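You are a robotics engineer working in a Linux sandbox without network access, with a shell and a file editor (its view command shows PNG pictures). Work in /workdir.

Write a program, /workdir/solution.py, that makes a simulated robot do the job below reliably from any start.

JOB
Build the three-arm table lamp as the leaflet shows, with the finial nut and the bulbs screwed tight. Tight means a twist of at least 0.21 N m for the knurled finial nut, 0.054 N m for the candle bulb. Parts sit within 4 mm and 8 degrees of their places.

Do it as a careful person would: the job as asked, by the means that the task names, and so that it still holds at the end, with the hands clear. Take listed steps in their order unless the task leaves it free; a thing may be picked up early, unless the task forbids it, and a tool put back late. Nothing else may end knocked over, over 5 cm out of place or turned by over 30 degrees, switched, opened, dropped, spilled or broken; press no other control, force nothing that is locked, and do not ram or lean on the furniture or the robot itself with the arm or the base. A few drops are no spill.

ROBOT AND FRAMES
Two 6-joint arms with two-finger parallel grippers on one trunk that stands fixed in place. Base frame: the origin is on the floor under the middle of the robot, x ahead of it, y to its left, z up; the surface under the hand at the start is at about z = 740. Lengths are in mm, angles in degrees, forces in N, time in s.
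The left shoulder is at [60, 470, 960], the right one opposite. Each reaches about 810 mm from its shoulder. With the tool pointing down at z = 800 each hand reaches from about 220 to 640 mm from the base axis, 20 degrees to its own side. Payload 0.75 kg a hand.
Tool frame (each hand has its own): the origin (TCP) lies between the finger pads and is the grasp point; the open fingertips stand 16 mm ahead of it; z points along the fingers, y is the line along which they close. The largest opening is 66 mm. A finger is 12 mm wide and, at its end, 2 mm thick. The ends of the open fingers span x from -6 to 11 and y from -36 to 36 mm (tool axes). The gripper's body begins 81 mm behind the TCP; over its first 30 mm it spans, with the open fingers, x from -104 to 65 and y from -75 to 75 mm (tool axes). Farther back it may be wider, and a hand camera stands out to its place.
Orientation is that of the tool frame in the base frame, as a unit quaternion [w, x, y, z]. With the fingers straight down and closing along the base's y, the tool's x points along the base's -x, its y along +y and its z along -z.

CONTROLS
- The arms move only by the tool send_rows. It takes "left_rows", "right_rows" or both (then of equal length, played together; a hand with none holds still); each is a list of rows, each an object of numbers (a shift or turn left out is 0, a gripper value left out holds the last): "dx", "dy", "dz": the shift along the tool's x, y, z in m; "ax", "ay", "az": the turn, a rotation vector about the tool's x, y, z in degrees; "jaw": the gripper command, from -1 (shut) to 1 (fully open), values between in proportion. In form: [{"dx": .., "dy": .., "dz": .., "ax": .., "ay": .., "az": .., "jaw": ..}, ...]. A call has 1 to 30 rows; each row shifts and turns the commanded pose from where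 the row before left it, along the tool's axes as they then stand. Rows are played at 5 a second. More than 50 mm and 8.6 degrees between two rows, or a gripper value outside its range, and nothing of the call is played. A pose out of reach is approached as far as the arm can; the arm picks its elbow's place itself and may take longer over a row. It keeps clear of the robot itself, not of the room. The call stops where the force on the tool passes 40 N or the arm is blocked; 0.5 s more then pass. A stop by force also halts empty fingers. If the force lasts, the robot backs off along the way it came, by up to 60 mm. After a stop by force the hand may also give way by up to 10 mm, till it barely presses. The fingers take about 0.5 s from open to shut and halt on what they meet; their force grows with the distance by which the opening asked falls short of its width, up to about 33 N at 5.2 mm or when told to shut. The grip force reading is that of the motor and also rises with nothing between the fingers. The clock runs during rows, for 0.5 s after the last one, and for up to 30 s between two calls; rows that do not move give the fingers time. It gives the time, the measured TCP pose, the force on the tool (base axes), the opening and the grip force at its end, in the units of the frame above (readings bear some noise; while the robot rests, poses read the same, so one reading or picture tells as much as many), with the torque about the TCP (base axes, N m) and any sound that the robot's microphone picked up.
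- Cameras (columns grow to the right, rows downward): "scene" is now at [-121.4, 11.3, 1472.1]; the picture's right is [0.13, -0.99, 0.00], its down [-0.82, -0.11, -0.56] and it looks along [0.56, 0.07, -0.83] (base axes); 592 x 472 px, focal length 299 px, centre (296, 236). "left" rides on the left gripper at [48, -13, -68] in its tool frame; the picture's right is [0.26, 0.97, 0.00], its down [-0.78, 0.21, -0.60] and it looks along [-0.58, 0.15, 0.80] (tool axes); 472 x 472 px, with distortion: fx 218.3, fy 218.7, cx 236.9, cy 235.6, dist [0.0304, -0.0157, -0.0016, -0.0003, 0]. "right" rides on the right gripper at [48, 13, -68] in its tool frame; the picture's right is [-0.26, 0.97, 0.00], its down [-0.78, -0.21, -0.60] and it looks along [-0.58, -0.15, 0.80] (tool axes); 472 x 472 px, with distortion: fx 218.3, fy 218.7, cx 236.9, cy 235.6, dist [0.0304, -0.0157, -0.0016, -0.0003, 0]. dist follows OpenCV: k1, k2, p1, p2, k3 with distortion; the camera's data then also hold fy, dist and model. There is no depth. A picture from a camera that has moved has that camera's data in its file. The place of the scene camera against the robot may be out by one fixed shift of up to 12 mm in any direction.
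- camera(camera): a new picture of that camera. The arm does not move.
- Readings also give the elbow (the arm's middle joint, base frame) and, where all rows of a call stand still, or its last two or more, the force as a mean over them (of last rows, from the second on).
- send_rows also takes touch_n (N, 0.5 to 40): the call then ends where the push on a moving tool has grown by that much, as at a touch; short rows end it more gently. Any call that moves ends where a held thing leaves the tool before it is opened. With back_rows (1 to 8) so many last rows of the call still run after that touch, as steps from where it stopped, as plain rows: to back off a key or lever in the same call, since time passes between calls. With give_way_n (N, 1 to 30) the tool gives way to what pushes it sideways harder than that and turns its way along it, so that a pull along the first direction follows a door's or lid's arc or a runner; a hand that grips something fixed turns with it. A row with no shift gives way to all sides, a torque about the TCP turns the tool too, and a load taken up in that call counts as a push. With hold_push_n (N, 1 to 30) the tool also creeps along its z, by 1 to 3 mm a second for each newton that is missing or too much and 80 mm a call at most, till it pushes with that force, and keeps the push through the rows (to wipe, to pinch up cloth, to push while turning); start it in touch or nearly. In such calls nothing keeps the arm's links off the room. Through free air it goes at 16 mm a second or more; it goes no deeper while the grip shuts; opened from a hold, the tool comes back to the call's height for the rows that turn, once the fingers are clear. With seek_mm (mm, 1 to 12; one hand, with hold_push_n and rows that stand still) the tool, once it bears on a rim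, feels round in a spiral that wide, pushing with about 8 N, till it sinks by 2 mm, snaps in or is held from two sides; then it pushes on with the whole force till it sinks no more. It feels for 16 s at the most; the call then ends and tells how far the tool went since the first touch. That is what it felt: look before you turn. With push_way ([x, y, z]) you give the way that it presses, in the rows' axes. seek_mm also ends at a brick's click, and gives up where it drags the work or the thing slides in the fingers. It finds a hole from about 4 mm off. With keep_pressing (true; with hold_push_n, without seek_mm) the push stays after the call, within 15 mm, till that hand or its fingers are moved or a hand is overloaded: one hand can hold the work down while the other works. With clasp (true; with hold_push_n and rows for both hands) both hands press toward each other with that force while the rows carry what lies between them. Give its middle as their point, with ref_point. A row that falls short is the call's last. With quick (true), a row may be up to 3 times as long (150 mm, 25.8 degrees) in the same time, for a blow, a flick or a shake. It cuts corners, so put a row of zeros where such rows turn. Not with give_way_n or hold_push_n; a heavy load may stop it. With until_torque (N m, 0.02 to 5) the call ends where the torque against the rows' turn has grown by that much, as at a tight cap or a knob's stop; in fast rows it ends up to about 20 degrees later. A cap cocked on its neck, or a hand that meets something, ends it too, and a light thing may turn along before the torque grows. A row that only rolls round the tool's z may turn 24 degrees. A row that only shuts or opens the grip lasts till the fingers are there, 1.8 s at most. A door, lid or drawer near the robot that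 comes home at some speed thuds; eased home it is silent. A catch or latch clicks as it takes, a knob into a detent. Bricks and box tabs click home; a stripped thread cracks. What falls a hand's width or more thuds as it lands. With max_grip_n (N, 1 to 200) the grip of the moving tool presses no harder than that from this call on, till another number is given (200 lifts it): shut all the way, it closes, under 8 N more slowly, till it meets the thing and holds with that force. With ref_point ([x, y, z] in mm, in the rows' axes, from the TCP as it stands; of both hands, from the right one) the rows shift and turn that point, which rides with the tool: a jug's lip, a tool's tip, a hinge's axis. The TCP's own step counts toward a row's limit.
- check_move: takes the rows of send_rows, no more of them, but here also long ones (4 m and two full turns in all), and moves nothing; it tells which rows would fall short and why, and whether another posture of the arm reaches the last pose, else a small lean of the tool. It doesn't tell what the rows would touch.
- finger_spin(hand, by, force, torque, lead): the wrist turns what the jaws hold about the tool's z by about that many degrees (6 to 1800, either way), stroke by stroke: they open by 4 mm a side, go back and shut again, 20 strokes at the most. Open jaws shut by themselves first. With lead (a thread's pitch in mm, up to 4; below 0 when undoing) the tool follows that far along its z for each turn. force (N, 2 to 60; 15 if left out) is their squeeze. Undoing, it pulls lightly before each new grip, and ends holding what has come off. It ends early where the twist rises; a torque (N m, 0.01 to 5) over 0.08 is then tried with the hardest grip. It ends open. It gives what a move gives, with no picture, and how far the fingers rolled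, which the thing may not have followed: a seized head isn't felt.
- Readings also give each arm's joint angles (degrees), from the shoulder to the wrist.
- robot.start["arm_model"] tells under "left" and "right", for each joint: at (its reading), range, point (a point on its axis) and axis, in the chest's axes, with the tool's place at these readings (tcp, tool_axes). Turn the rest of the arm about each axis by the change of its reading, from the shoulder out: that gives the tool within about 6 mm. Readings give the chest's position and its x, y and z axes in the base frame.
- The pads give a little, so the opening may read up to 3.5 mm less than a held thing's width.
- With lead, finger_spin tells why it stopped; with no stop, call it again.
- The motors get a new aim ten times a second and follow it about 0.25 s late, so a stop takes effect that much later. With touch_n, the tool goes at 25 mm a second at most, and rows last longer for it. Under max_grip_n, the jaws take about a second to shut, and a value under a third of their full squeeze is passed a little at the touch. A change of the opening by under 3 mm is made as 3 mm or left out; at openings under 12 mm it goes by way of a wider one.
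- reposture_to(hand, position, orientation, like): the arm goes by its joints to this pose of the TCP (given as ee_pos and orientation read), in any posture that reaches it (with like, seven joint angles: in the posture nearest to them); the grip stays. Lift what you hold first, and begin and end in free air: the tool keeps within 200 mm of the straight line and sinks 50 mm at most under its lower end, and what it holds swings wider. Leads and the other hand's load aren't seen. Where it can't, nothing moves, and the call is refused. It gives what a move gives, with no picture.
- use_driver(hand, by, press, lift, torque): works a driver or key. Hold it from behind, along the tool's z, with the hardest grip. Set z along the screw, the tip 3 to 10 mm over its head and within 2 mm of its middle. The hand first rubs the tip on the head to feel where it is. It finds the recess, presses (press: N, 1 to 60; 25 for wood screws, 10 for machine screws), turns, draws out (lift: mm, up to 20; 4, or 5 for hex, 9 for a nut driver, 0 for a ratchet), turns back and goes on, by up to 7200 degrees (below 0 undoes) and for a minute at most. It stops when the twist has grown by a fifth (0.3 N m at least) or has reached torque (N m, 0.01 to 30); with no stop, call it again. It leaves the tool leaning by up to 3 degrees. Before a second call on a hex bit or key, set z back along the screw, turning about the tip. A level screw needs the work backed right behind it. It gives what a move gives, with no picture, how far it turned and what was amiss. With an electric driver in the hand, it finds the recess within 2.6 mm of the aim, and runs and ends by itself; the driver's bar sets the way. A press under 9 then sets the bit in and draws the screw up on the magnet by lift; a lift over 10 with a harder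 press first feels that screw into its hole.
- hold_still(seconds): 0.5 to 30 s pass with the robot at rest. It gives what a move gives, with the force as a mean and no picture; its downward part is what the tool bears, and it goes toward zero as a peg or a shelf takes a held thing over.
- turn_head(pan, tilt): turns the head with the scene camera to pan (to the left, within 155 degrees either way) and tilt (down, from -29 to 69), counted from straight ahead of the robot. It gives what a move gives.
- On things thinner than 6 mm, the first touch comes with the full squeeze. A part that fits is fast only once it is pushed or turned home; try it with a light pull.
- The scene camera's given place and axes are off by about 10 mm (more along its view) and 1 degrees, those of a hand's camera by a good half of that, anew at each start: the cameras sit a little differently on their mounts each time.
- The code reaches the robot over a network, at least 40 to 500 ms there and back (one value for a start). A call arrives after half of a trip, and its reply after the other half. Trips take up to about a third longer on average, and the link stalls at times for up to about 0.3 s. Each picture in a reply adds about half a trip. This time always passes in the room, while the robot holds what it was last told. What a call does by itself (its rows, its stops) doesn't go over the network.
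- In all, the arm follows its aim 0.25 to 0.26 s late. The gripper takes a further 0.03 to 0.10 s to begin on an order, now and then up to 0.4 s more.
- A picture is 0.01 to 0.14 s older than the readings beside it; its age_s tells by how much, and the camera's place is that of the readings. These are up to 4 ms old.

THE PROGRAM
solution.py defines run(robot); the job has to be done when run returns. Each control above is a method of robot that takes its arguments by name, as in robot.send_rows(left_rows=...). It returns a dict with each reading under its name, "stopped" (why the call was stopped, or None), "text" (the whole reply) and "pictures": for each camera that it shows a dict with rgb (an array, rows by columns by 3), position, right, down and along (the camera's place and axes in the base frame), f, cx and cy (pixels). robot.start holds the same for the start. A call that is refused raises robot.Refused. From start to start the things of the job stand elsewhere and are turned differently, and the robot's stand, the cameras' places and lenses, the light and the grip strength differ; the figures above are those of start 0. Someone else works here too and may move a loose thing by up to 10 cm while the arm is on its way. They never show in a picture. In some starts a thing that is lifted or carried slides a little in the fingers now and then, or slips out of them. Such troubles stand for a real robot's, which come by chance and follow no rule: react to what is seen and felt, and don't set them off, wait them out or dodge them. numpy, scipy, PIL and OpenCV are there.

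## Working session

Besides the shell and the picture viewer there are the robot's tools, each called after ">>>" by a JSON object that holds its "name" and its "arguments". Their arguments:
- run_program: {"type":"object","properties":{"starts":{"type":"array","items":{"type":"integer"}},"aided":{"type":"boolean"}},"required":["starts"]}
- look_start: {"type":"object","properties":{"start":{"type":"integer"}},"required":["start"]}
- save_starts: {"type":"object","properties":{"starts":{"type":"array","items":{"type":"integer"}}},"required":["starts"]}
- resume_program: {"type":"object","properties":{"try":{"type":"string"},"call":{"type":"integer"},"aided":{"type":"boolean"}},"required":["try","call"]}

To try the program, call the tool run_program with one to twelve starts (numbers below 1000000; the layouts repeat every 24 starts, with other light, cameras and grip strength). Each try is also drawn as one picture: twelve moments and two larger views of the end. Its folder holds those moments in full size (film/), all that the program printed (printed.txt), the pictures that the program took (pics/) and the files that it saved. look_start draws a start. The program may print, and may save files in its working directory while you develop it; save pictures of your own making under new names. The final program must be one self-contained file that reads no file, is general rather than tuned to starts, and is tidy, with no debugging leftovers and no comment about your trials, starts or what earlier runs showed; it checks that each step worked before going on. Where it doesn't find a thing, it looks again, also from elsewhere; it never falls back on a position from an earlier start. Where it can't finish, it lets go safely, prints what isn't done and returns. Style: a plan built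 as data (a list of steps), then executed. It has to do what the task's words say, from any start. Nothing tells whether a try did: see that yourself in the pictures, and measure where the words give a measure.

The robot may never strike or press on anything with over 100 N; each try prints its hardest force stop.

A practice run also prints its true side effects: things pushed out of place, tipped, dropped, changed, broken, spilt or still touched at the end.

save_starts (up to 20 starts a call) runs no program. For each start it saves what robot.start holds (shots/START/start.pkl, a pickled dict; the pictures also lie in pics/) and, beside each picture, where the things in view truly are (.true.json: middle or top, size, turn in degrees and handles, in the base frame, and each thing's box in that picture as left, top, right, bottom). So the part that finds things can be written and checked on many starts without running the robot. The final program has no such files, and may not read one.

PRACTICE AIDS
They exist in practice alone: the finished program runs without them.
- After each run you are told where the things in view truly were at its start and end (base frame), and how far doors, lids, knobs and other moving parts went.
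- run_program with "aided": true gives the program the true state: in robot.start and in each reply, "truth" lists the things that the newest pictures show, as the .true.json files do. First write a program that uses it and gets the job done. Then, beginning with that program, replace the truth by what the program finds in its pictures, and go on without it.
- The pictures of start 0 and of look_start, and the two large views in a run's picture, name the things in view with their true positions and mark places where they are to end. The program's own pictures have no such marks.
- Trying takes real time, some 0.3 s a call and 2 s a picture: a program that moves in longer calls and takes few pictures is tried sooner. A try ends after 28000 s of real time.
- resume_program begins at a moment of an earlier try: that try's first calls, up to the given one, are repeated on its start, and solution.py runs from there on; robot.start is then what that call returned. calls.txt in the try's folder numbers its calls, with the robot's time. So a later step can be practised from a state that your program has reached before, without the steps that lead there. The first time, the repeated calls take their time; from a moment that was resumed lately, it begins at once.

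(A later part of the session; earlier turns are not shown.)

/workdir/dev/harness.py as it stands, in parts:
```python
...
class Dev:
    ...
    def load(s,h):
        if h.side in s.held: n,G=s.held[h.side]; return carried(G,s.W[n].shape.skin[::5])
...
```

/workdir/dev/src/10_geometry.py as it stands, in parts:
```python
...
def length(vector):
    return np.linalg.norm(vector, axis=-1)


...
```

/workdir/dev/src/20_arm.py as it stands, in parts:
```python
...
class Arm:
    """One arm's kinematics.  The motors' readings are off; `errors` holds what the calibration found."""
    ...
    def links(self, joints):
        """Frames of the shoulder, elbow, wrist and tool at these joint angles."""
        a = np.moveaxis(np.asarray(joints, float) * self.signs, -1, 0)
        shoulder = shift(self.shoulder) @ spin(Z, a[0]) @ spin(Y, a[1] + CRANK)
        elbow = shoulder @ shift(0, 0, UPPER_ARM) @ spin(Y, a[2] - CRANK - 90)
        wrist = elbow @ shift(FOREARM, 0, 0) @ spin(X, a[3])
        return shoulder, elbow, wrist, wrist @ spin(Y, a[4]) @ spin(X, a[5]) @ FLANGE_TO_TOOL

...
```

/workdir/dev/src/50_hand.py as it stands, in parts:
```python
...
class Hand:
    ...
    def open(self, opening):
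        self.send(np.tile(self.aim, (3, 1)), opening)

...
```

```bash
cd /workdir/dev; cat build.py wrap.py ed.py lib.py; ls; ls exp; ls ../runs | tail -20
```

```text
"""build.py final | dev [stop] | resume RUN STEP [stop] | exp RUN STEP FILE"""
import sys,glob,pickle
code=''.join(open(f).read() for f in sorted(glob.glob('/workdir/dev/src/*.py'))); a=sys.argv[1:]
if a[0]=='dev': code+=f"\nRESUME,STOP=None,{a[1] if a[1:] else 99}\n"+open('/workdir/dev/wrap.py').read()
if a[0] in ('resume','exp'):
    f=f'/workdir/runs/{a[1]}/state_{a[2]}.pkl'; code+=f"\nRESUME,STOP=({f!r},{a[2]}),{a[3] if a[3:] and a[0]=='resume' else 99}\n"+open('/workdir/dev/wrap.py').read(); print('resume',a[1],'call',pickle.load(open(f,'rb'))['n'])
    if a[0]=='exp': code+=open(a[3]).read()+"\nJob.experiment=experiment; PLAN[RESUME[1]:]=[('experiment',)]; ATTEMPTS=1; Job.give_up=lambda s:None\n"
compile(code,'solution.py','exec'); open('/workdir/solution.py','w').write(code)


# ================================================================== development wrapper
import pickle, time, traceback, os
from PIL import Image
np.set_printoptions(suppress=True, linewidth=200, precision=1, floatmode="fixed")
TRUE_NAMES={'lamp foot':'foot','brass stem':'stem','china bead':'bead','lamp hub':'hub','hub cover':'cover','lamp arm':'arm','drip pan':'pan','candle sleeve':'sleeve','tulip shade':'shade'}
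class Dev: job=None; n=0; last=None; truth=[]; out=None; crops=[]; records=[]; depth=0; number=0
def say(*a): print(f"{Dev.n:4d} {Dev.last['clock']:6.0f}",*a,file=Dev.out,flush=True)
def things_of(t):
    if isinstance(t,dict): return t['things'] if 'things' in t else [x for v in t.values() for x in things_of(v)]
    return [x for v in t for x in ([v] if 'name' in v else things_of(v))]
class Spy:
    def __init__(s,robot): s.r=robot; s.start=robot.start; s.Refused=robot.Refused; Dev.last=robot.start if 'clock' in robot.start else dict(clock=0)
    def __getattr__(s,name):
        def call(**kw):
            r=getattr(s.r,name)(**kw); Dev.n+=1
            if 'left_ee_pos' in r: Dev.last=r
            if r.get('truth') and name=='camera': Dev.truth=things_of(r['truth'])
            if r.get('stopped'): say('STOPPED',r['stopped'])
            for k in r:
                if 'sound' in k or 'out of reach' in k: say('NOTE',k,r[k])
            return r
        return call
def crop(v,parts,text,size=200,others=()):
    px=v.pixels(np.vstack([p.skin for p in parts])); px=px[(px>-500).all(1)]; px=np.clip(px,-20,492) if len(px) else np.zeros((1,2)); c=(px.min(0)+px.max(0))/2; r=max((px.max(0)-px.min(0)).max()/2*1.2,25); s=size/(2*r); o=c-r
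    im=cv2.warpAffine(np.clip((v.rgb/255)**.75*255,0,255).astype(np.uint8),np.array([[s,0,(.5-o[0])*s-.5],[0,s,(.5-o[1])*s-.5]]),(size,size),flags=cv2.INTER_LINEAR)
    L=sight(v,[(p.shape,p.pose) for p in parts],[(p.shape,p.pose) for p in others])
    for p in v.pixels(L.points):
        q=np.round((p-o+.5)*s-.5).astype(int)
        if (q>=0).all() and (q<size).all(): im[q[1],q[0]]=(255,0,0)
    cv2.putText(im,text,(2,12),0,.4,(0,0,0),3); cv2.putText(im,text,(2,12),0,.4,(255,255,255),1); return im
def flush_crops(name):
    if Dev.crops:
        ims=Dev.crops+[0*Dev.crops[0]]*(-len(Dev.crops)%8); Image.fromarray(np.vstack([np.hstack(ims[i:i+8]) for i in range(0,len(ims),8)])).save(f'crops_{name}.jpg',quality=88)
    pickle.dump(Dev.records,open(f'fits_{name}.pkl','wb')); Dev.crops=[]; Dev.records=[]
def true_of(part):
    T=[t for t in Dev.truth if TRUE_NAMES.get(t['name'])==part.kind]
    if not T: return ''
    c=lambda t:np.array(t['centre'],float); t=min(T,key=lambda t:length(c(t)-part.middle)); F=[t for t in Dev.truth if t['name']=='lamp foot']
    d=part.middle-c(t)
    return f"true {c(t)} tilt {t['tilt']}"+(f" relerr {d-(Dev.job.foot.middle-c(F[0]))}" if F and part.kind!='foot' else f" err {d}")
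def logged(name):
    inner=globals()[name]
    def outer(parts,views,axes,spread,others=(),*a,**k):
        Dev.depth+=1; t=time.process_time()
        try: f=inner(parts,views,axes,spread,others,*a,**k)
        finally: Dev.depth-=1
        import sys; who=sys._getframe(1).f_code.co_name
        if Dev.depth==0 and who!='settle':
            moved=[Part(p.kind,f.motion@p.pose) for p in parts]
            say('  ',who,parts[0].kind,f.step,f'sup {f.support:.2f} n {f.count}',true_of(moved[0]),f'{time.process_time()-t:.1f}s')
            Dev.records.append(dict(who=who,parts=[(p.kind,p.pose) for p in parts],others=[(p.kind,p.pose) for p in others],axes=axes,spread=spread,step=f.step,support=f.support,truth=Dev.truth,
                views=[(v.number,v.arm.side,v.joints,v.opening,v.focal,v.centre,v.distortion) for v in views]))
            Dev.crops.append(crop(views[-1],moved,f'{views[-1].number} {who[:9]} {parts[0].kind} {f.support:.2f}',others=others))
        return f
    globals()[name]=outer
logged('fit'); logged('best_fit')
def patch(cls,name,before=None,after=None):
    inner=getattr(cls,name)
    def outer(*a,**k):
        if before: before(*a,**k)
        r=inner(*a,**k)
        if after: after(r,*a,**k)
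        return r
    setattr(cls,name,outer)
def keep(v,h):
    v.number=Dev.n; os.makedirs('views',exist_ok=True); pickle.dump((cv2.imencode('.png',v.rgb,[cv2.IMWRITE_PNG_COMPRESSION,1])[1],(v.number,v.arm.side,v.joints,v.opening,v.focal,v.centre,v.distortion),Dev.truth),open(f'views/{Dev.n}.pkl','wb'))
patch(Hand,'look',after=keep)
def feel(h): return f"F {np.array(Dev.last[h.side+'_wrist_force'])} w {h.opening}"
patch(Hand,'glide',after=lambda r,h,T,speed=.4,free=True:say('   glide',h.side,h.pose[:3,3],'miss',h.pose[:3,3]-T[:3,3],f'{length(to_step(inverse(T)@h.pose)[3:]):.1f}',feel(h)))
patch(Hand,'swing',after=lambda r,h,c,o=None:say('   swing',h.side,len(c),h.pose[:3,3],h.joints.round().astype(int),'miss',h.pose[:3,3]-h.arm.tool(c[-1])[:3,3]))
patch(Hand,'twirl',after=lambda r,h,c,d,*a,**k:say('   twirl',h.side,round(d),f'q6 {h.joints[5]:.0f} z {h.pose[2,3]:.1f} twist {-h.twist:.2f}',feel(h)))
patch(Hand,'shut',after=lambda r,h,f:say('   shut',h.side,feel(h),Dev.last[h.side+'_gripper_force']))
patch(Planner,'next_leg',after=lambda r,s,part,goal:say(' plan',part.kind,'held' if part.host in s.hands else 'loose',part.middle,'->',r[1].pose[:3,3],r[0].hand.side,f'lean {angle_between((r[1].pose@r[0].grasp)[:3,2],-UP):.0f} camera {"up" if (r[1].pose@r[0].grasp)[2,0]>0 else "down"} cost {r[0].cost:.0f}',np.array(r[0].openings,float)))
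patch(Worker,'search',before=lambda s,p:say(' SEARCH',p.kind,p.middle),after=lambda r,s,p:say(' FOUND',p.kind,p.middle,p.pose[:3,2],true_of(p)))
patch(Trouble,'__init__',before=lambda s,*a:say('TROUBLE',*a))
Dev.moves=[]
def _b(h,path,speed=1.0,free=True,opening=None): h._was=dict(side=h.side,m0=h.motors.copy(),aim0=h.aim.copy(),way0=h.way.copy(),sag0=h.sag.copy(),play=h.gear_play.copy(),target=np.array(path)[-1],speed=speed,free=free,load=h.load and h.load.kind)
def _a(r,h,*a,**k): Dev.moves.append(dict(h.__dict__.pop('_was'),m1=h.motors.copy(),aim1=h.aim.copy(),way1=h.way.copy(),n=Dev.n,F=Dev.last[h.side+'_wrist_force'],drag=h.drag))
patch(Hand,'follow',before=_b,after=_a)
def dump(job):
    P=job.room.parts; host=lambda p:None if p.host is None else p.host.side if p.host in job.hands else P.index(p.host)
    return dict(parts=[(p.kind,p.seat,host(p),p.support,p.lost,p.tight) for p in P],fixed=job.room.fixed,mat=job.room.mat.__dict__,site=job.site,shunned=job.planner.shunned,n=Dev.n,
        hands=[({k:v for k,v in h.__dict__.items() if k not in('robot','arm','load','view')},h.arm.__dict__) for h in job.hands])
def restore(job,S):
    P=[Part(k,seat,None,sup,lost,tight) for k,seat,_,sup,lost,tight in S['parts']]
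    for p,e in zip(P,S['parts']):
        p.host=None if e[2] is None else job.hands[e[2]=='right'] if isinstance(e[2],str) else P[e[2]]
        if isinstance(e[2],str): p.host.load=p
    mat=Mat.__new__(Mat); mat.__dict__.update(S['mat']); job.room=Room(mat,P,S['fixed']); job.planner=Planner(job.room,job.hands); job.foot=job.planner.foot; job.site=S['site']; job.planner.shunned=S['shunned']; Dev.n=S['n']
    for h,(d,a) in zip(job.hands,S['hands']): h.__dict__.update(d); h.arm.__dict__.update(a)
real_carry_out,real_run=carry_out,run
class Done(BaseException): pass
def carry_out(job,step):
    Dev.job=job; k=Dev.number; Dev.number+=1
    if RESUME and k==0:
        restore(job,pickle.load(open(RESUME[0],'rb')))
    if RESUME and k<RESUME[1]: return True
    if k>=STOP: raise Done
    if job.room: pickle.dump(dump(job),open(f'state_{k}.pkl','wb'))
    say('STEP',k,*step,f'cpu {time.process_time():.0f}')
    try: return real_carry_out(job,step)
    finally:
        flush_crops(k)
        if k==0 and job.room: say('found',' '.join(f'{p.kind}:{p.support:.2f}' for p in job.room.parts))
def run(robot):
    Dev.out=open('log.txt','w')
    if 'left_ee_pos' not in robot.start:
        S=pickle.load(open(RESUME[0],'rb')); robot.start.update({f'{s}_{k}':v for s in('left','right') for k,v in dict(orientation=[0,0,1,0],ee_pos=[300,0,1000],gripper_width=66,torque=[0,0,0]).items()})
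    try: real_run(Spy(robot))
    except Done: pickle.dump(dump(Dev.job),open(f'state_{STOP}.pkl','wb')); say('STEP',STOP,'(stop)')
    except Exception: say(traceback.format_exc()); print(traceback.format_exc()[-500:])
    pickle.dump(Dev.moves,open('moves.pkl','wb')); say('END',f'cpu {time.process_time():.0f}')
import os; os.chdir('/workdir/dev')
def sub(f,a,b,n=1):
    import glob; f=glob.glob(f'src/{f}*')[0] if not os.path.exists(f) else f
    s=open(f).read(); assert s.count(a)>=1,(f,a); assert n==0 or s.count(a)==n,(f,s.count(a),a); open(f,'w').write(s.replace(a,b))
"""dev loader: executes the source modules into this namespace"""
import glob, os, json, pickle, sys, time
for _f in sorted(glob.glob('/workdir/dev/src/*.py')):
    exec(compile(open(_f).read(), _f, 'exec'), globals())
np.set_printoptions(suppress=True, linewidth=200, precision=2)
from PIL import Image
def cam_of(P):
    T=shift(P['position']); u,_,v=np.linalg.svd(np.array([P['right'],P['down'],P['along']]).T); T[:3,:3]=u@v; return T
def load_views(run,upto=999):
    arms=[Arm('left'),Arm('right')]; V=[]; L=pickle.load(open(f'/workdir/runs/{run}/log.pkl','rb'))
    for i,e in enumerate(L[:upto]):
        if e['name']=='camera' and e['kw']['camera']!='scene':
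            h=e['kw']['camera']; a=arms[h=='right']; P=e['r']['pictures'][h]
            v=View(a,P,a.backward(cam_of(P)@inverse(a.given_mount)),e['last'][h+'_gripper_width']); v.index=i; V.append(v)
    return arms,V
def montage(ims,out,cols=4,scale=1.0):
    ims=[cv2.resize(np.ascontiguousarray(i),None,fx=scale,fy=scale,interpolation=cv2.INTER_AREA if scale<1 else cv2.INTER_CUBIC) for i in ims]
    h=max(i.shape[0] for i in ims); w=max(i.shape[1] for i in ims); W=np.zeros((h*-(-len(ims)//cols),w*cols,3),np.uint8)
    for j,i in enumerate(ims): W[j//cols*h:j//cols*h+i.shape[0],j%cols*w:j%cols*w+i.shape[1]]=i if i.ndim==3 else i[...,None]
    Image.fromarray(W).save(out if out[0]=='/' else '/workdir/dev/'+out)
S7=[0,3,5,6,9,10,13,14,19,20,21,23]
def calibrated(n):
    run=f'007_start{n}'; arms,V=load_views(run,38); E,P=pickle.load(open(f'/workdir/dev/cal_{run}.pkl','rb'))
    for a,e in zip(arms,E): a.errors=e
    for v in V: v.place()
    for a in arms: balance_colours(a,V)
    return arms,V,P
def truth_of(n): return json.load(open(glob.glob(f'/workdir/shots/{n%24}/pics/*scene*.true.json')[0]))['things']
NAMES={'lamp foot':'foot','brass stem':'stem','china bead':'bead','lamp hub':'hub','hub cover':'cover','lamp arm':'arm','drip pan':'pan','candle sleeve':'sleeve','tulip shade':'shade'}
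def ortho(v,T,ur,vr,s=3,gamma=1):
    u,w=np.meshgrid(np.arange(ur[0],ur[1],1/s),np.arange(vr[1],vr[0],-1/s))
    px=v.pixels(carried(T,np.stack([u,w,0*u],-1).reshape(-1,3))).reshape(u.shape+(2,)).astype(np.float32)
    return cv2.remap(np.clip((v.rgb/255.)**gamma*255,0,255).astype(np.uint8),px,None,cv2.INTER_CUBIC)
def draw(v,parts,im,s=1,o=(0,0),col=(255,0,0),others=()):
    L=sight(v,[(p.shape,p.pose) for p in parts],[(p.shape,p.pose) for p in others])
    for p,n in zip(v.pixels(L.points),L.normals):
        q=(p-o+.5)*s-.5; t=n[::-1]*[1,-1]*1.2
        cv2.line(im,tuple(((q-t)*16).astype(int).tolist()),tuple(((q+t)*16).astype(int).tolist()),col,1,cv2.LINE_AA,4)
    return im
def crop(v,parts,size=300,pad=1.25,others=(),gamma=.75,text=''):
    px=v.pixels(np.vstack([p.skin for p in parts])); px=px[(px>-500).all(1)]; px=np.clip(px,-20,492) if len(px) else np.zeros((1,2)); c=(px.min(0)+px.max(0))/2; r=max((px.max(0)-px.min(0)).max()/2*pad,12); s=size/(2*r); o=c-r
    im=cv2.warpAffine(np.clip((v.rgb/255)**gamma*255,0,255).astype(np.uint8),np.array([[s,0,(.5-o[0])*s-.5],[0,s,(.5-o[1])*s-.5]]),(size,size),flags=cv2.INTER_CUBIC)
    im=draw(v,parts,im,s,o,others=others); cv2.putText(im,text,(2,12),0,.42,(0,0,0),3); cv2.putText(im,text,(2,12),0,.42,(255,255,255),1); return im
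def tilt_of(T): return float(angle_between(T[:3,2],UP))
def room_of(n):
    m,leaf,cl,arms=pickle.load(open(f'/workdir/dev/room_{n}.pkl','rb')); mat=Mat.__new__(Mat); mat.__dict__.update(m)
    parts=[Part(k,p) for k,p in pickle.load(open(f'/workdir/dev/found_{n}.pkl','rb'))]
    racks=[carried(shift(*p.pose[:2,3],MAT_TOP)@spin(Z,bearing(p.pose[:3,0])),SHAPES['rack'].skin) for p in parts if p.kind=='arm']
    return Room(mat,parts,np.vstack([leaf,cl,*racks])),arms
COL=dict(foot=(200,200,200),stem=(255,160,0),bead=(0,0,255),hub=(255,255,0),arm=(200,170,0),cover=(255,100,0),nut=(255,0,0),pan=(160,120,0),sleeve=(255,255,255),bulb=(0,255,255),shade=(255,120,200))
def topview(room,s=.45,text='',extra=()):
    im=np.zeros((int(680*s),int(1250*s),3),np.uint8); px=lambda p:(np.clip(((830-p[...,0])*s).astype(int),0,im.shape[0]-1),np.clip(((650-p[...,1])*s).astype(int),0,im.shape[1]-1))
    g=grid_over(*WORK_SPACE,1.5).reshape(-1,3); im[px(g[room.mat.depth(g)>0])]=(20,60,30); im[px(room.fixed)]=(110,110,110)
    for sh in ([60,470],[60,-470]):
        for r in (500,560):
            a=np.linspace(0,6.3,500); im[px(np.c_[sh[0]+r*np.cos(a),sh[1]+r*np.sin(a)])]=(90,90,200)
    for p in sorted(room.parts,key=lambda p:p.middle[2]): im[px(p.skin)]=COL[p.kind]
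    for e in extra: im[px(e)]=(0,255,0)
    cv2.putText(im,text,(2,14),0,.5,(255,255,255),1); return im
def run_arms(run,k=None):
    f=sorted(glob.glob(f'/workdir/runs/{run}/state_*.pkl'))[0] if k is None else f'/workdir/runs/{run}/state_{k}.pkl'
    S=pickle.load(open(f,'rb')); arms={}
    for d,a in S['hands']:
        arms[a['side']]=Arm(a['side']); arms[a['side']].__dict__.update(a)
    return arms
_views={}
def view_of(run,arms,rec):
    n,side,joints,opening,focal,centre,dist=rec
    if (run,n) not in _views:
        f=glob.glob(f'/workdir/runs/{run}/views/{n}.pkl') or glob.glob(f'/workdir/runs/{run}/pics/{n:03d}_{side}.*[gG]'); assert f,(run,n)
        v=View(arms[side],dict(rgb=cv2.imdecode(pickle.load(open(f[0],'rb'))[0],1) if f[0].endswith('pkl') else np.array(Image.open(f[0]).convert('RGB')),f=focal[0],fy=focal[1],cx=centre[0]+.5,cy=centre[1]+.5,dist=dist),joints,opening); v.number=n; _views[run,n]=v
    return _views[run,n]
def records(run,k):
    arms=run_arms(run); R=pickle.load(open(f'/workdir/runs/{run}/fits_{k}.pkl','rb'))
    for r in R:
        try: r['V']=[view_of(run,arms,v) for v in r['views']]
        except AssertionError: r['V']=None
        m=r['axes']@from_step(r['step'])@inverse(r['axes']); r['n']=r['views'][-1][0]
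        r['before']=[Part(k,p) for k,p in r['parts']]; r['after']=[Part(k,m@p) for k,p in r['parts']]; r['O']=[Part(k,p) for k,p in r['others']]
    return R
def job_of(run,k):
    S=pickle.load(open(f'/workdir/runs/{run}/state_{k}.pkl','rb')); src=open('/workdir/dev/wrap.py').read(); G=dict(globals(),Dev=type('Dev',(),{}))
    exec(src[src.index('def restore'):src.index('real_carry_out,')],G)
    class R: start={f'{s}_{k}':v for s in('left','right') for k,v in dict(orientation=[0,0,1,0],ee_pos=[300,0,1000],gripper_width=66,torque=[0,0,0]).items()}
    job=Job(R); G['restore'](job,S); return job
a.png
a10.png
a21.png
a23.png
a5.png
a6.png
b.png
ba0.pkl
ba1.pkl
ba1.txt
ba2.pkl
ba2.txt
build.py
c.png
cal0.pkl
cal_006_start0.pkl
cal_007_start0.pkl
cal_007_start10.pkl
cal_007_start13.pkl
cal_007_start14.pkl
cal_007_start19.pkl
cal_007_start20.pkl
cal_007_start21.pkl
cal_007_start23.pkl
cal_007_start3.pkl
cal_007_start5.pkl
cal_007_start6.pkl
cal_007_start9.pkl
dry.py
ed.py
exp
found_0.pkl
found_10.pkl
found_13.pkl
found_14.pkl
found_19.pkl
found_20.pkl
found_21.pkl
found_23.pkl
found_3.pkl
found_5.pkl
found_6.pkl
found_9.pkl
harness.py
last.py
lib.py
m0.png
m1.png
mkrooms.py
o1.txt
o2.txt
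old
poses.pkl
refine.py
room_0.pkl
room_10.pkl
room_13.pkl
room_14.pkl
room_19.pkl
room_20.pkl
room_21.pkl
room_23.pkl
room_3.pkl
room_5.pkl
room_6.pkl
room_9.pkl
sam.pkl
seq.pkl
src
src_old
state_b.pkl
state_c.pkl
state_d.pkl
state_e.pkl
state_f.pkl
state_g.pkl
state_h.pkl
state_j.pkl
state_k.pkl
state_l.pkl
state_m.pkl
state_n.pkl
state_o.pkl
state_p.pkl
state_q.pkl
state_r.pkl
state_s.pkl
state_t.pkl
state_u.pkl
state_v.pkl
state_w.pkl
state_x.pkl
state_y.pkl
t1.py
t2.py
t3.py
t4.py
tr_006_start0.pkl
tr_006_start1.pkl
tr_006_start2.pkl
tr_007_start0.pkl
tr_007_start14.pkl
tr_007_start3.pkl
tr_007_start5.pkl
why.py
wrap.py
shapes.py
stops.py
024_start0
025_start0
026_start0
027_start0
028_start0
029_start0
030_start0
031_start0
032_start0
033_start0
034_start0
035_start0
036_start0
037_start0
038_start0
039_start0
040_start0
040_start3
041_start0
042_start0
```

```bash
cd /workdir; ls runs/040_start0 runs/040_start3 runs/042_start0; cat runs/040_start3/log.txt | cut -c1-200 | head -150; cat dev/exp/stops.py
```

```text
runs/040_start0:
calls.txt
crops_1.jpg
crops_2.jpg
film
film.png
fits_0.pkl
fits_1.pkl
fits_2.pkl
fits_3.pkl
log.txt
pics
printed.txt
solution.py
state_1.pkl
state_2.pkl
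state_3.pkl

runs/040_start3:
calls.txt
crops_1.jpg
crops_2.jpg
film
film.png
fits_0.pkl
fits_1.pkl
fits_2.pkl
fits_3.pkl
log.txt
pics
printed.txt
solution.py
state_1.pkl
state_2.pkl
state_3.pkl

runs/042_start0:
calls.txt
film
film.png
fits_1.pkl
log.txt
moves.pkl
pics
printed.txt
solution.py
state_1.pkl
stops.pkl
   0      0 STEP 0 survey cpu 0
   1      7    swing left 1 [439.8 446.8 973.0] [  17   -5  119  -34   51 -132] miss [-0.8  0.1 -1.8]
   3     14    swing right 1 [ 438.9 -445.9  972.4] [  17   -5  119  -34   51 -133] miss [-1.7  0.8 -2.4]
   5     18    swing left 1 [ 515.5  372.4 1003.0] [ 25  27  69 -32  95 -71] miss [ 0.4 -1.6  0.2]
   7     22    swing right 1 [ 515.3 -374.7 1003.3] [ 25  27  69 -33  95 -71] miss [ 0.1 -0.6  0.6]
   9     25    swing left 1 [406.9 339.2 996.2] [ 36   8  98 -29  85 -69] miss [0.3 1.8 2.2]
  11     28    swing right 1 [ 407.3 -338.1  996.6] [ 36   8  98 -29  85 -69] miss [ 0.7 -0.7  2.6]
  13     32    swing left 1 [ 516.8  264.6 1015.8] [ 16  43  35  23 115 -50] miss [ 0.3 -0.4  0.4]
  15     37    swing right 1 [ 515.8 -265.2 1013.9] [ 16  43  37  23 114 -51] miss [-0.6 -0.2 -1.5]
  17     42    swing left 1 [ 375.2  485.2 1020.0] [-25  -5 112  37  85  -4] miss [-3.7 -1.4  1.3]
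  19     47    swing right 1 [ 379.6 -487.7 1021.7] [-25  -4 110  37  86  -5] miss [ 0.7 -1.1  3.0]
  21     51    swing left 1 [ 454.3  171.5 1017.9] [30 22 69 17 82 -7] miss [ 1.3 -1.1  1.6]
  23     56    swing right 1 [ 452.3 -171.7 1023.0] [30 21 70 18 82 -6] miss [-0.6  0.8  6.7]
  25     59    swing left 1 [ 259.1  271.0 1018.5] [ 59 -11 112 -20  86   7] miss [-1.0  1.7  1.0]
  27     63    swing right 1 [ 260.5 -268.3 1020.5] [ 59 -11 112 -20  85   8] miss [0.4 0.9 3.0]
  29     66    swing left 1 [ 405.1  172.6 1007.1] [44 13 84 -8 74 25] miss [-0.9 -0.4  0.3]
  31     70    swing right 1 [ 405.1 -173.5 1005.9] [44 13 84 -8 74 24] miss [-0.9 -0.5 -1.0]
  33     74    swing left 1 [423.6 161.1 992.6] [26 32 65 37 98 27] miss [ 1.6  0.1 -0.1]
  35     77    swing right 1 [ 421.7 -160.8  990.2] [26 32 65 36 98 27] miss [-0.2  0.3 -2.5]
  37     82    swing left 1 [ 515.6  142.6 1008.2] [22 21 88 61 51 77] miss [ 0.9  0.6 -0.8]
  39     86    swing right 1 [ 514.2 -142.4 1008.0] [22 21 88 61 51 77] miss [-0.5 -0.4 -1.0]
  41     90    swing left 1 [ 505.4  127.8 1006.7] [24 39 52 41 86 98] miss [-0.1 -0.6  1.8]
  43     93    swing right 1 [ 506.6 -128.6 1006.9] [24 38 52 41 86 99] miss [ 1.1 -0.1  2.1]
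  45     96    swing left 1 [ 422.9  127.1 1008.8] [ 34  10  96  33  48 138] miss [-1.2  0.1  3.0]
  47    100    swing right 1 [ 424.1 -125.8 1010.2] [ 34  10  95  33  49 138] miss [0.0 1.1 4.4]
  48    100 found bead:0.72 foot:0.66 arm:0.53 arm:0.53 arm:0.52 cover:0.82 pan:0.82 sleeve:0.82 pan:0.81 sleeve:0.79 sleeve:0.76 bulb:0.76 pan:0.73 bulb:0.72 bulb:0.70 shade:0.67 stem:0.67 hub:0.67 n
  48    100 STEP 1 mount stem cpu 25
  48    100  plan stem loose [ 406.5 -160.6  767.1] -> [537.4 -41.4 784.5] right lean 45 camera down cost 5 [56.0 56.0]
  49    131    swing left 1 [ 301.9  472.3 1084.7] [ -1 -23 108   1  94  -1] miss [-0.4 -0.4  2.2]
  50    136    swing right 1 [ 384.3 -114.9  822.1] [ 62  51  67 -38  90 131] miss [1.6 4.2 2.1]
  51    136    locate stem [-0.6  1.4  0.5  0.1  0.1  0.0] sup 0.35 n 167 true [ 403.0 -163.0  767.0] tilt 0 relerr [-0.8  0.3  1.1] 0.1s
  52    138    glide right [ 393.1 -137.8  795.7] miss [-1.3  1.3 -0.0] 0.4 F [1.1 1.6 2.3] w 56.0
  53    138    locate stem [-0.2  0.9  0.2  0.2  0.2 -0.0] sup 0.31 n 339 true [ 403.0 -163.0  767.0] tilt 0 relerr [-0.9  1.2  1.3] 0.1s
  54    141    glide right [ 400.4 -151.4  779.8] miss [-0.8 -1.0 -1.9] 0.4 F [ 0.3 -0.6  0.8] w 56.0
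  55    141    locate stem [ 0.5 -1.1 -0.5  0.0 -0.0 -0.0] sup 0.29 n 508 true [ 403.0 -163.0  767.0] tilt 0 relerr [-0.4  0.2  0.8] 0.2s
  56    144    glide right [ 405.6 -157.2  775.6] miss [0.4 0.3 1.5] 0.2 F [1.7 1.8 3.0] w 56.0
  57    145    shut right F [0.9 4.6 3.3] w 39.8 33.1
  58    149    glide right [ 405.7 -158.1  818.9] miss [-0.1 -0.9 -1.5] 0.5 F [ 4.5  7.7 -5.9] w 39.8
  59    149    examine stem [ 0.5  0.4  1.0 -0.6  5.4  0.6] sup 0.40 n 157 true [ 403.0 -164.0  811.0] tilt 1 relerr [-0.2  0.3 -0.7] 0.0s
  59    149  plan stem held [ 406.4 -160.2  809.8] -> [537.4 -41.4 784.5] right lean 50 camera down cost 2 [ 0.0 56.0]
  60    154    swing right 3 [533.6 -43.8 968.0] [ 52  37  66 -49  49  68] miss [-0.6 -2.2  0.6]
  61    154    examine stem [-0.1  0.1  0.2 -0.1 -0.1  0.1] sup 0.40 n 157 true [535.0 -47.0 960.0] tilt 5 relerr [-1.9  0.4 -1.0] 0.3s
  61    154    locate_lamp foot [-0.1  0.1  0.8  0.1  0.0 -0.0] sup 0.23 n 35 true [534.0 -45.0 829.0] tilt 0 err [3.5 3.7 0.3] 0.2s
  62    157    glide right [534.6 -42.6 964.8] miss [ 0.6 -1.0  0.5] 0.3 F [-6.4 -6.4 -0.2] w 39.8
  63    159    glide right [534.0 -40.6 950.1] miss [-0.0  1.0  0.8] 0.5 F [0.8 0.4 2.1] w 39.8
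  64    159    examine stem [-0.0  0.0  0.0 -0.0 -0.1  0.0] sup 0.40 n 156 true [535.0 -44.0 942.0] tilt 6 relerr [-0.9  0.3 -1.0] 0.0s
  64    159    locate_lamp foot [-1.8  0.2  1.5  0.0  0.0  0.0] sup 0.34 n 82 true [534.0 -45.0 829.0] tilt 0 err [1.6 3.9 1.8] 0.0s
  65    161    glide right [532.8 -41.5 941.9] miss [ 0.6 -0.1  0.1] 0.0 F [0.8 1.3 1.7] w 39.8
  66    161    examine stem [ 0.0 -0.0 -0.0  0.1  0.1 -0.1] sup 0.42 n 155 true [534.0 -45.0 934.0] tilt 6 relerr [ 0.1 -0.4 -2.8] 0.0s
  66    161    locate_lamp foot [-1.2  0.0  0.0  0.1 -0.0 -0.0] sup 0.41 n 61 true [534.0 -45.0 829.0] tilt 0 err [0.5 3.9 1.8] 0.0s
  67    164    glide right [531.1 -41.4 929.3] miss [0.1 0.0 1.5] 0.3 F [1.7 1.9 3.0] w 39.8
  68    164    examine stem [-0.0  0.0  0.0 -0.1 -0.1  0.1] sup 0.41 n 156 true [532.0 -44.0 921.0] tilt 6 relerr [ 1.8 -0.7 -2.9] 0.0s
  68    164    locate_lamp foot [-1.0  0.1  0.8 -0.1 -0.2  0.0] sup 0.62 n 64 true [534.0 -45.0 829.0] tilt 0 err [-0.3  3.8  2.6] 0.0s
  69    170    glide right [532.6 -41.8 813.7] miss [ 2.7 -0.4  3.1] 0.6 F [-1.6 -3.0  2.3] w 39.8
  70    170    examine stem [-1.5  0.1 -0.1  0.3 -1.3 -0.3] sup 0.32 n 132 true [534.0 -45.0 806.0] tilt 2 relerr [ 3.8 -0.2 -2.6] 0.4s
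  70    170    locate_lamp foot [-0.1  0.1 -1.8  0.0 -0.0  0.0] sup 0.32 n 333 true [534.0 -45.0 829.0] tilt 0 err [-0.6  4.0  0.8] 0.0s
  71    177    glide right [532.2 -41.5 953.8] miss [-1.8  0.1 -6.4] 0.5 F [ 1.1  1.5 -5.2] w 39.8
  72    179    glide right [529.0 -40.3 950.4] miss [-0.1  1.3  1.7] 0.5 F [ 3.6  3.9 -2.6] w 39.8
  73    179    examine stem [ 1.3  0.3 -1.5  0.3  0.2 -0.4] sup 0.38 n 152 true [530.0 -44.0 942.0] tilt 1 relerr [ 1.9  0.1 -0.2] 0.4s
  73    179    locate_lamp foot [-0.3 -0.2  1.0 -0.1  0.1  0.0] sup 0.41 n 79 true [534.0 -45.0 829.0] tilt 0 err [-1.0  3.6  1.8] 0.0s
  74    182    glide right [531.4 -42.2 945.4] miss [ 0.6 -0.4  4.7] 0.2 F [0.1 1.0 2.5] w 39.8
  75    182    examine stem [ 0.2 -0.0 -0.3  0.1  0.6 -0.1] sup 0.32 n 150 true [533.0 -45.0 937.0] tilt 1 relerr [ 1.0 -0.3 -1.6] 0.4s
  75    182    locate_lamp foot [-0.1 -0.2  1.9 -0.0  0.0 -0.0] sup 0.40 n 68 true [534.0 -45.0 829.0] tilt 0 err [-1.1  3.5  3.7] 0.0s
  76    186    glide right [532.0 -42.7 928.6] miss [ 1.0 -0.7  0.1] 0.2 F [2.2 1.5 1.9] w 39.8
  77    186    examine stem [-0.1 -0.2  0.2  0.1 -0.3 -0.1] sup 0.32 n 154 true [533.0 -46.0 921.0] tilt 1 relerr [ 2.2  0.3 -3.8] 0.3s
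  77    186    locate_lamp foot [-0.5 -0.1  0.2 -0.1 -0.1  0.0] sup 0.64 n 71 true [534.0 -45.0 829.0] tilt 0 err [-1.3  3.4  3.9] 0.0s
  78    192    glide right [532.6 -42.1 813.8] miss [ 2.3 -0.2  3.0] 0.4 F [-1.9 -3.9  2.4] w 39.8
  79    192    examine stem [-0.9 -0.3  1.0 -0.1  0.0  0.1] sup 0.32 n 127 true [533.0 -45.0 806.0] tilt 0 relerr [ 4.3 -0.5 -4.0] 0.4s
  79    192    locate_lamp foot [ 0.7  0.0 -1.7  0.0  0.5  0.0] sup 0.28 n 331 true [534.0 -45.0 829.0] tilt 0 err [-1.5  3.5  2.2] 0.3s
  80    195    glide right [532.7 -41.8 814.0] miss [0.3 0.5 0.2] 0.5 F [-3.4 -4.5  2.1] w 39.7
  82    200    glide right [495.9 -45.6 845.0] miss [ 1.1  1.2 -1.2] 0.5 F [ 4.5  6.6 -4.4] w 55.7
  83    200    locate_lamp foot [ 4.3  0.0 -2.6 -0.2  0.2  0.0] sup 0.38 n 529 true [534.0 -45.0 829.0] tilt 0 err [ 3.6  3.6 -0.4] 0.1s
  83    200    confirm stem [ 0.8 -0.9 -0.1  0.2  0.4  0.0] sup 0.25 n 172 true [534.0 -45.0 803.0] tilt 0 relerr [ 1.1  0.5 -0.1] 0.0s
  83    200 STEP 2 mount bead cpu 29
  83    200  plan bead loose [398.6  45.2 764.6] -> [537.5 -41.5 820.6] right lean 30 camera down cost 4 [55.5 55.5]
  84    203    swing right 1 [367.5  31.5 830.2] [ 65  42  76 -31  44  60] miss [-0.9 -0.4  1.2]
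  85    203    locate bead [-0.6  0.7 -0.6  0.0  0.0 -0.0] sup 0.57 n 97 true [396.0  43.0 764.0] tilt 0 relerr [-1.5 -0.6  0.4] 0.0s
  86    206    glide right [383.2  38.9 798.5] miss [-0.6 -0.6  0.4] 0.2 F [-3.0 -6.4  2.0] w 55.7
  87    206    locate bead [-0.3 -0.3  0.1  0.0  0.0 -0.0] sup 0.49 n 189 true [396.0  43.0 764.0] tilt 0 relerr [-1.8 -0.8  0.5] 0.0s
  88    208    glide right [392.6  43.4 781.8] miss [0.1 0.1 1.0] 0.1 F [-4.3 -7.4  2.1] w 55.7
  89    208    locate bead [-0.3 -0.2  0.1 -0.0  0.1 -0.0] sup 0.43 n 280 true [396.0  43.0 764.0] tilt 0 relerr [-2.1 -1.0  0.6] 0.0s
  90    211    glide right [396.8  46.2 772.1] miss [ 0.1  1.0 -0.1] 0.1 F [-2.3 -4.9  2.4] w 55.7
  91    212    shut right F [-1.8 -4.5  1.3] w 39.7 33.1
  92    216    glide right [396.9  45.5 810.5] miss [-0.6 -1.1 -6.5] 0.6 F [ 0.6  0.2 -4.8] w 39.7
  93    216    examine bead [-0.8  0.9 -0.0  0.1  0.2 -0.0] sup 0.28 n 88 true [396.0  43.0 803.0] tilt 0 relerr [-2.8 -0.8  0.6] 0.3s
  93    216  plan bead held [396.7  45.7 803.3] -> [537.5 -41.5 820.6] right lean 30 camera down cost 1 [ 0.0 55.5]
  94    220    swing right 3 [536.1 -42.3 966.2] [ 48  47  40 -21  71  43] miss [-1.3 -0.8  3.1]
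  95    220    examine bead [ 0.0  0.0  0.0  0.1  0.8 -0.1] sup 0.24 n 82 true [535.0 -45.0 958.0] tilt 1 relerr [-1.6 -0.3  0.9] 0.3s
  95    220    locate_lamp foot [-0.4  0.1 -0.7 -0.1 -0.0  0.0] sup 0.70 n 244 true [534.0 -45.0 829.0] tilt 0 err [ 3.1  3.5 -1.0] 0.0s
  96    223    glide right [537.6 -40.8 959.0] miss [0.5 0.6 0.7] 0.4 F [2.2 2.3 2.7] w 39.7
  97    225    glide right [537.4 -41.9 944.1] miss [ 0.4 -0.6  0.7] 0.2 F [7.8 7.4 0.4] w 39.7
  98    225    examine bead [ 0.9  0.3 -1.2 -0.0 18.1  0.0] sup 0.27 n 74 true [536.0 -46.0 936.0] tilt 0 relerr [-2.8  0.2  2.8] 0.3s
  98    225    locate_lamp foot [ 0.0  0.1 -0.5 -0.2 -0.1  0.0] sup 0.67 n 499 true [534.0 -45.0 829.0] tilt 0 err [ 3.3  3.5 -1.6] 0.0s
  99    229    glide right [536.5 -39.9 934.1] miss [0.4 1.8 1.0] 0.4 F [ 6.3  8.6 -1.1] w 39.7
 100    229    examine bead [-0.3  0.1  0.1 -0.0  1.3  0.1] sup 0.26 n 74 true [536.0 -43.0 927.0] tilt 18 relerr [-2.7  0.2  1.9] 0.2s
 100    229    locate_lamp foot [ 0.1 -0.1  0.2 -0.1 -0.0  0.0] sup 0.67 n 291 true [534.0 -45.0 829.0] tilt 0 err [ 3.3  3.5 -1.4] 0.0s
 101    233    glide right [539.1 -39.2 931.7] miss [ 3.2  2.7 12.7] 1.8 F [ 4.2  5.0 10.0] w 39.7
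 102    233    examine bead [-1.0  0.2  6.5 -0.6  2.4  0.7] sup 0.38 n 72 true [541.0 -42.0 925.0] tilt 3 relerr [ 2.3  1.3 -1.6] 0.2s
 102    233    locate_lamp foot [-0.3  0.1  0.2 -0.2 -0.1  0.0] sup 0.63 n 275 true [534.0 -45.0 829.0] tilt 0 err [ 3.1  3.5 -1.2] 0.0s
 103    238    glide right [537.2 -41.6 954.0] miss [ 0.2 -0.3 -0.3] 0.3 F [ -8.4 -10.1  -2.7] w 39.5
 104    242    glide right [530.5 -41.7 944.6] miss [ 0.9  0.9 -0.6] 0.4 F [ 6.2  9.1 -2.1] w 39.7
 105    242    examine bead [-1.2 -0.3 -0.4  0.3 -0.4 -0.3] sup 0.25 n 74 true [532.0 -46.0 938.0] tilt 4 relerr [ 3.1  1.1 -0.3] 0.2s
 105    242    locate_lamp foot [ 0.0 -0.1  0.4 -0.1 -0.0  0.0] sup 0.62 n 282 true [534.0 -45.0 829.0] tilt 0 err [ 3.0  3.5 -0.8] 0.0s
 106    244    glide right [529.0 -42.3 939.2] miss [-0.2  0.2  3.6] 0.3 F [1.1 2.2 1.2] w 39.7
 107    244    examine bead [-2.2 -0.2  4.7 -0.1  0.4  0.3] sup 0.34 n 69 true [531.0 -45.0 932.0] tilt 4 relerr [ 8.3  0.7 -1.9] 0.2s
 107    244    locate_lamp foot [-0.1 -0.1  1.1 -0.1  0.2  0.0] sup 0.61 n 285 true [534.0 -45.0 829.0] tilt 0 err [2.6 3.6 0.3] 0.0s
 108    248    glide right [526.2 -43.5 930.3] miss [ 2.2 -0.6  6.5] 0.7 F [0.1 1.4 6.1] w 39.7
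 109    248    examine bead [ 0.3  0.1 -0.4 -0.0  0.0 -0.0] sup 0.27 n 71 true [527.0 -46.0 924.0] tilt 5 relerr [ 9.0  0.6 -3.4] 0.2s
 109    248    locate_lamp foot [-0.1 -0.2 -0.5 -0.0  0.0  0.0] sup 0.65 n 274 true [534.0 -45.0 829.0] tilt 0 err [ 2.7  3.5 -0.2] 0.0s
 110    251    glide right [528.3 -42.7 951.0] miss [-1.3 -0.1 -5.3] 0.6 F [ 0.7 -0.2 -5.5] w 39.7
 111    253    glide right [527.5 -43.7 947.6] miss [ 1.4 -0.6  1.5] 0.4 F [ 5.9  8.5 -2.4] w 39.7
 112    253    examine bead [-0.1  0.2  0.2 -0.1 -0.0 -0.1] sup 0.31 n 72 true [529.0 -47.0 942.0] tilt 4 relerr [ 8.4  1.5 -3.2] 0.2s
 112    253    locate_lamp foot [ 0.3  0.2  0.7 -0.1  0.3  0.0] sup 0.61 n 289 true [534.0 -45.0 829.0] tilt 0 err [2.7 3.6 0.4] 0.0s
 113    256    glide right [527.0 -43.5 942.6] miss [ 0.8 -0.4  4.7] 0.8 F [0.9 0.1 1.9] w 39.7
 114    256    examine bead [ 0.1  0.1 -0.2 -0.0  0.1 -0.1] sup 0.30 n 71 true [528.0 -47.0 936.0] tilt 5 relerr [ 8.6  1.9 -3.4] 0.2s
 114    256    locate_lamp foot [-0.3 -0.1  0.1 -0.1  0.2  0.0] sup 0.61 n 284 true [534.0 -45.0 829.0] tilt 0 err [2.5 3.5 0.5] 0.0s
 115    260    glide right [526.6 -42.0 930.1] miss [0.4 1.3 6.1] 0.4 F [-0.7  0.2  5.9] w 39.7
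 116    260    examine bead [ 0.0  0.0 -0.0  0.0 -0.1 -0.0] sup 0.29 n 72 true [528.0 -45.0 924.0] tilt 5 relerr [ 8.1  1.3 -3.7] 0.2s
 116    260    locate_lamp foot [ 0.1 -0.1 -1.0 -0.1  0.0  0.0] sup 0.65 n 278 true [534.0 -45.0 829.0] tilt 0 err [ 2.8  3.5 -0.5] 0.0s
 117    263    glide right [523.7 -43.4 951.1] miss [-0.7 -0.3 -6.1] 0.9 F [ 1.3  1.6 -4.0] w 39.7
 118    265    glide right [523.7 -41.8 950.3] miss [ 0.1 -0.0  4.4] 0.2 F [1.0 1.7 1.0] w 39.7
 119    265    examine bead [ 0.0  0.0  0.0  0.0 -0.0 -0.0] sup 0.32 n 72 true [525.0 -45.0 944.0] tilt 4 relerr [ 8.5  1.5 -2.8] 0.2s
 119    265    locate_lamp foot [ 0.3  0.0  0.5 -0.1  0.3  0.0] sup 0.61 n 288 true [534.0 -45.0 829.0] tilt 0 err [2.8 3.5 0.0] 0.0s
 120    267    glide right [524.4 -41.9 940.0] miss [ 0.4 -0.2  2.5] 0.2 F [0.5 1.5 1.1] w 39.7
 121    267    examine bead [ 0.5 -0.1 -0.7  0.1  0.1  0.0] sup 0.30 n 72 true [525.0 -45.0 934.0] tilt 4 relerr [ 7.3  1.1 -3.1] 0.2s
 121    267    locate_lamp foot [-0.5 -0.1  0.6 -0.0  0.2  0.0] sup 0.61 n 285 true [534.0 -45.0 829.0] tilt 0 err [2.4 3.5 0.7] 0.0s
 122    271    glide right [525.2 -40.0 930.3] miss [0.9 1.7 6.2] 0.9 F [-0.5 -1.1  7.0] w 39.5
 123    271    examine bead [ 0.2  0.0 -1.9 -0.2 -0.7  0.2] sup 0.23 n 71 true [526.0 -43.0 924.0] tilt 5 relerr [ 6.6  1.5 -2.5] 0.2s
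 123    271    locate_lamp foot [-0.0  0.2 -0.8 -0.1  0.0  0.0] sup 0.65 n 276 true [534.0 -45.0 829.0] tilt 0 err [ 2.7  3.5 -0.2] 0.0s
 124    274    glide right [523.8 -42.1 950.3] miss [-0.7  1.2 -6.7] 0.5 F [ 0.9  1.0 -4.8] w 39.5
 125    276    glide right [523.7 -43.7 949.5] miss [-0.6  1.0  3.2] 0.5 F [ 5.9  8.6 -1.6] w 39.7
 126    276    examine bead [ 0.2 -0.0 -0.2  0.0 -0.0 -0.0] sup 0.30 n 72 true [525.0 -47.0 943.0] tilt 4 relerr [ 7.7  1.5 -2.7] 0.2s
 126    276    locate_lamp foot [ 0.3  0.1  0.1 -0.2  0.2  0.0] sup 0.61 n 282 true [534.0 -45.0 829.0] tilt 0 err [ 2.8  3.6 -0.0] 0.0s
 127    279    glide right [525.4 -45.1 939.6] miss [ 0.6 -0.6  2.2] 0.4 F [0.6 0.8 2.3] w 39.7
 128    279    examine bead [-0.3  0.1  0.3 -0.1 -0.0 -0.0] sup 0.28 n 71 true [526.0 -48.0 933.0] tilt 5 relerr [ 7.6  0.9 -2.9] 0.2s
 128    279    locate_lamp foot [-0.1 -0.0 -0.2 -0.1  0.1  0.0] sup 0.61 n 278 true [534.0 -45.0 829.0] tilt 0 err [ 2.8  3.6 -0.3] 0.0s
 129    282    glide right [525.0 -43.7 930.1] miss [0.7 1.0 7.0] 0.6 F [-6.0 -7.1  6.9] w 39.7
 130    282    examine bead [-0.1 -0.0  0.1  0.1 -0.0 -0.0] sup 0.27 n 72 true [527.0 -47.0 924.0] tilt 5 relerr [ 7.5  1.3 -2.8] 0.2s
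 130    282    locate_lamp foot [-0.0 -0.2 -0.1 -0.1  0.0  0.0] sup 0.65 n 276 true [534.0 -45.0 829.0] tilt 0 err [ 2.8  3.5 -0.4] 0.0s
 131    286    glide right [525.5 -43.8 954.6] miss [ 0.3 -0.7 -2.7] 0.6 F [ 1.3  2.7 -2.6] w 39.7
 131    286 TROUBLE the bead won't go on
 131    286  plan bead held [537.3 -42.0 945.1] -> [536.8 -41.4 820.6] right lean 52 camera down cost 2 [ 0.0 55.5]
 132    290    swing right 3 [532.8 -52.3 967.3] [ 34  31  77  48  36 -67] miss [0.3 0.3 2.4]
 133    290    examine bead [-4.4 -0.0  1.3 -0.0 -2.2  0.0] sup 0.32 n 72 true [531.0 -52.0 959.0] tilt 4 relerr [ 3.6 10.6  0.4] 0.2s
 133    290    locate_lamp foot [-0.6 -0.6  0.5  0.1  0.2  0.0] sup 0.49 n 41 true [534.0 -45.0 829.0] tilt 0 err [2.0 3.1 0.1] 0.0s
 134    293    glide right [530.3 -56.5 957.5] miss [-0.2  0.1 -1.5] 0.5 F [0.5 1.6 0.4] w 39.7
 135    295    glide right [531.4 -57.5 947.1] miss [ 0.8 -1.0  3.1] 0.3 F [0.4 0.0 1.9] w 39.7
 136    295    examine bead [-0.3  0.2  0.4 -0.0  0.5 -0.2] sup 0.30 n 71 true [530.0 -57.0 941.0] tilt 2 relerr [ 5.3 11.7 -1.3] 0.2s
 136    295    locate_lamp foot [-0.4 -0.9  0.5 -0.1 -0.2 -0.0] sup 0.58 n 120 true [534.0 -45.0 829.0] tilt 0 err [2.0 2.0 0.6] 0.0s
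 137    298    glide right [529.3 -56.7 934.4] miss [-0.8  1.3 -1.1] 0.5 F [ 1.6 -0.5  2.9] w 39.7
def experiment(job):
    rec=[]; rng=np.random.default_rng(1); job.park(job.hands[0]); hand=job.hands[1]
    def raw(d,rows,rest):
        a0,m0=hand.aim.copy(),hand.motors.copy(); hand.send(np.vstack([np.linspace(a0,a0+d,rows+1)[1:],np.tile(a0+d,(rest,1))])); m1=hand.motors.copy()
        rec.append(dict(place=k,mode=(rows,rest),a0=a0,m0=m0,a1=hand.aim.copy(),m1=m1,T=hand.arm.forward(m1)))
    for k,(p,lean) in enumerate([((420,-120,960),0),((520,-100,1000),30),((380,-330,930),10),((330,-90,900),20),((480,-220,950),15)]):
        p=np.array(p,float); az=bearing(p-hand.arm.shoulder)
        T=shift(p)@spin(Z,az+rng.uniform(-25,25))@spin(Y,180-lean)
        for rows,rest in ((1,1),(3,1),(8,1),(3,6)):
            job.travel(hand,hand.arm.joints_for(raised(T,50))); hand.glide(raised(T,25))
            z=25
            for step in (10,8,4,2,2,4,8):
                d=hand.arm.joints_for(raised(T,z-step))-hand.arm.joints_for(raised(T,z)); z-=step; raw(d,rows,rest)
            pickle.dump(rec,open('stops.pkl','wb'))
```

View /workdir/start0/pics/000_scene.png

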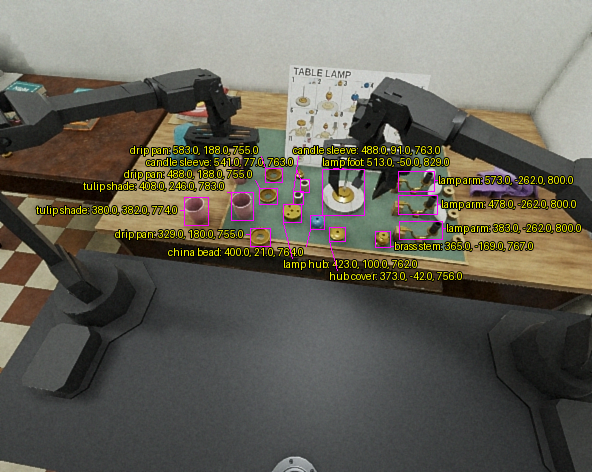

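```bash
cd /workdir/dev; export OPENBLAS_NUM_THREADS=1; cat > t5.py <<'E'
from lib import *
for run in ['041_start0','042_start0']:
    M=pickle.load(open(f'/workdir/runs/{run}/moves.pkl','rb')); print(run,len(M))
    for m in M[:70]:
        a=Arm(m['side']); q=m['m1']; st=length((a.links(q)[2][:3,3]-a.shoulder)[:2])
        print(m['side'][0],m['free'],m['load'],f'{st:.0f}','dq',np.round(m['m1']-m['m0'],1),'way',m['way1'].astype(int),'lag',np.round(m['aim1']-m['m1'],2))
E
python3 t5.py | cut -c1-200 | head -120
```

```text
Traceback (most recent call last):
  File "/workdir/dev/t5.py", line 3, in <module>
    M=pickle.load(open(f'/workdir/runs/{run}/moves.pkl','rb')); print(run,len(M))
                  ~~~~^^^^^^^^^^^^^^^^^^^^^^^^^^^^^^^^^^^^^^^
FileNotFoundError: [Errno 2] No such file or directory: '/workdir/runs/041_start0/moves.pkl'
```

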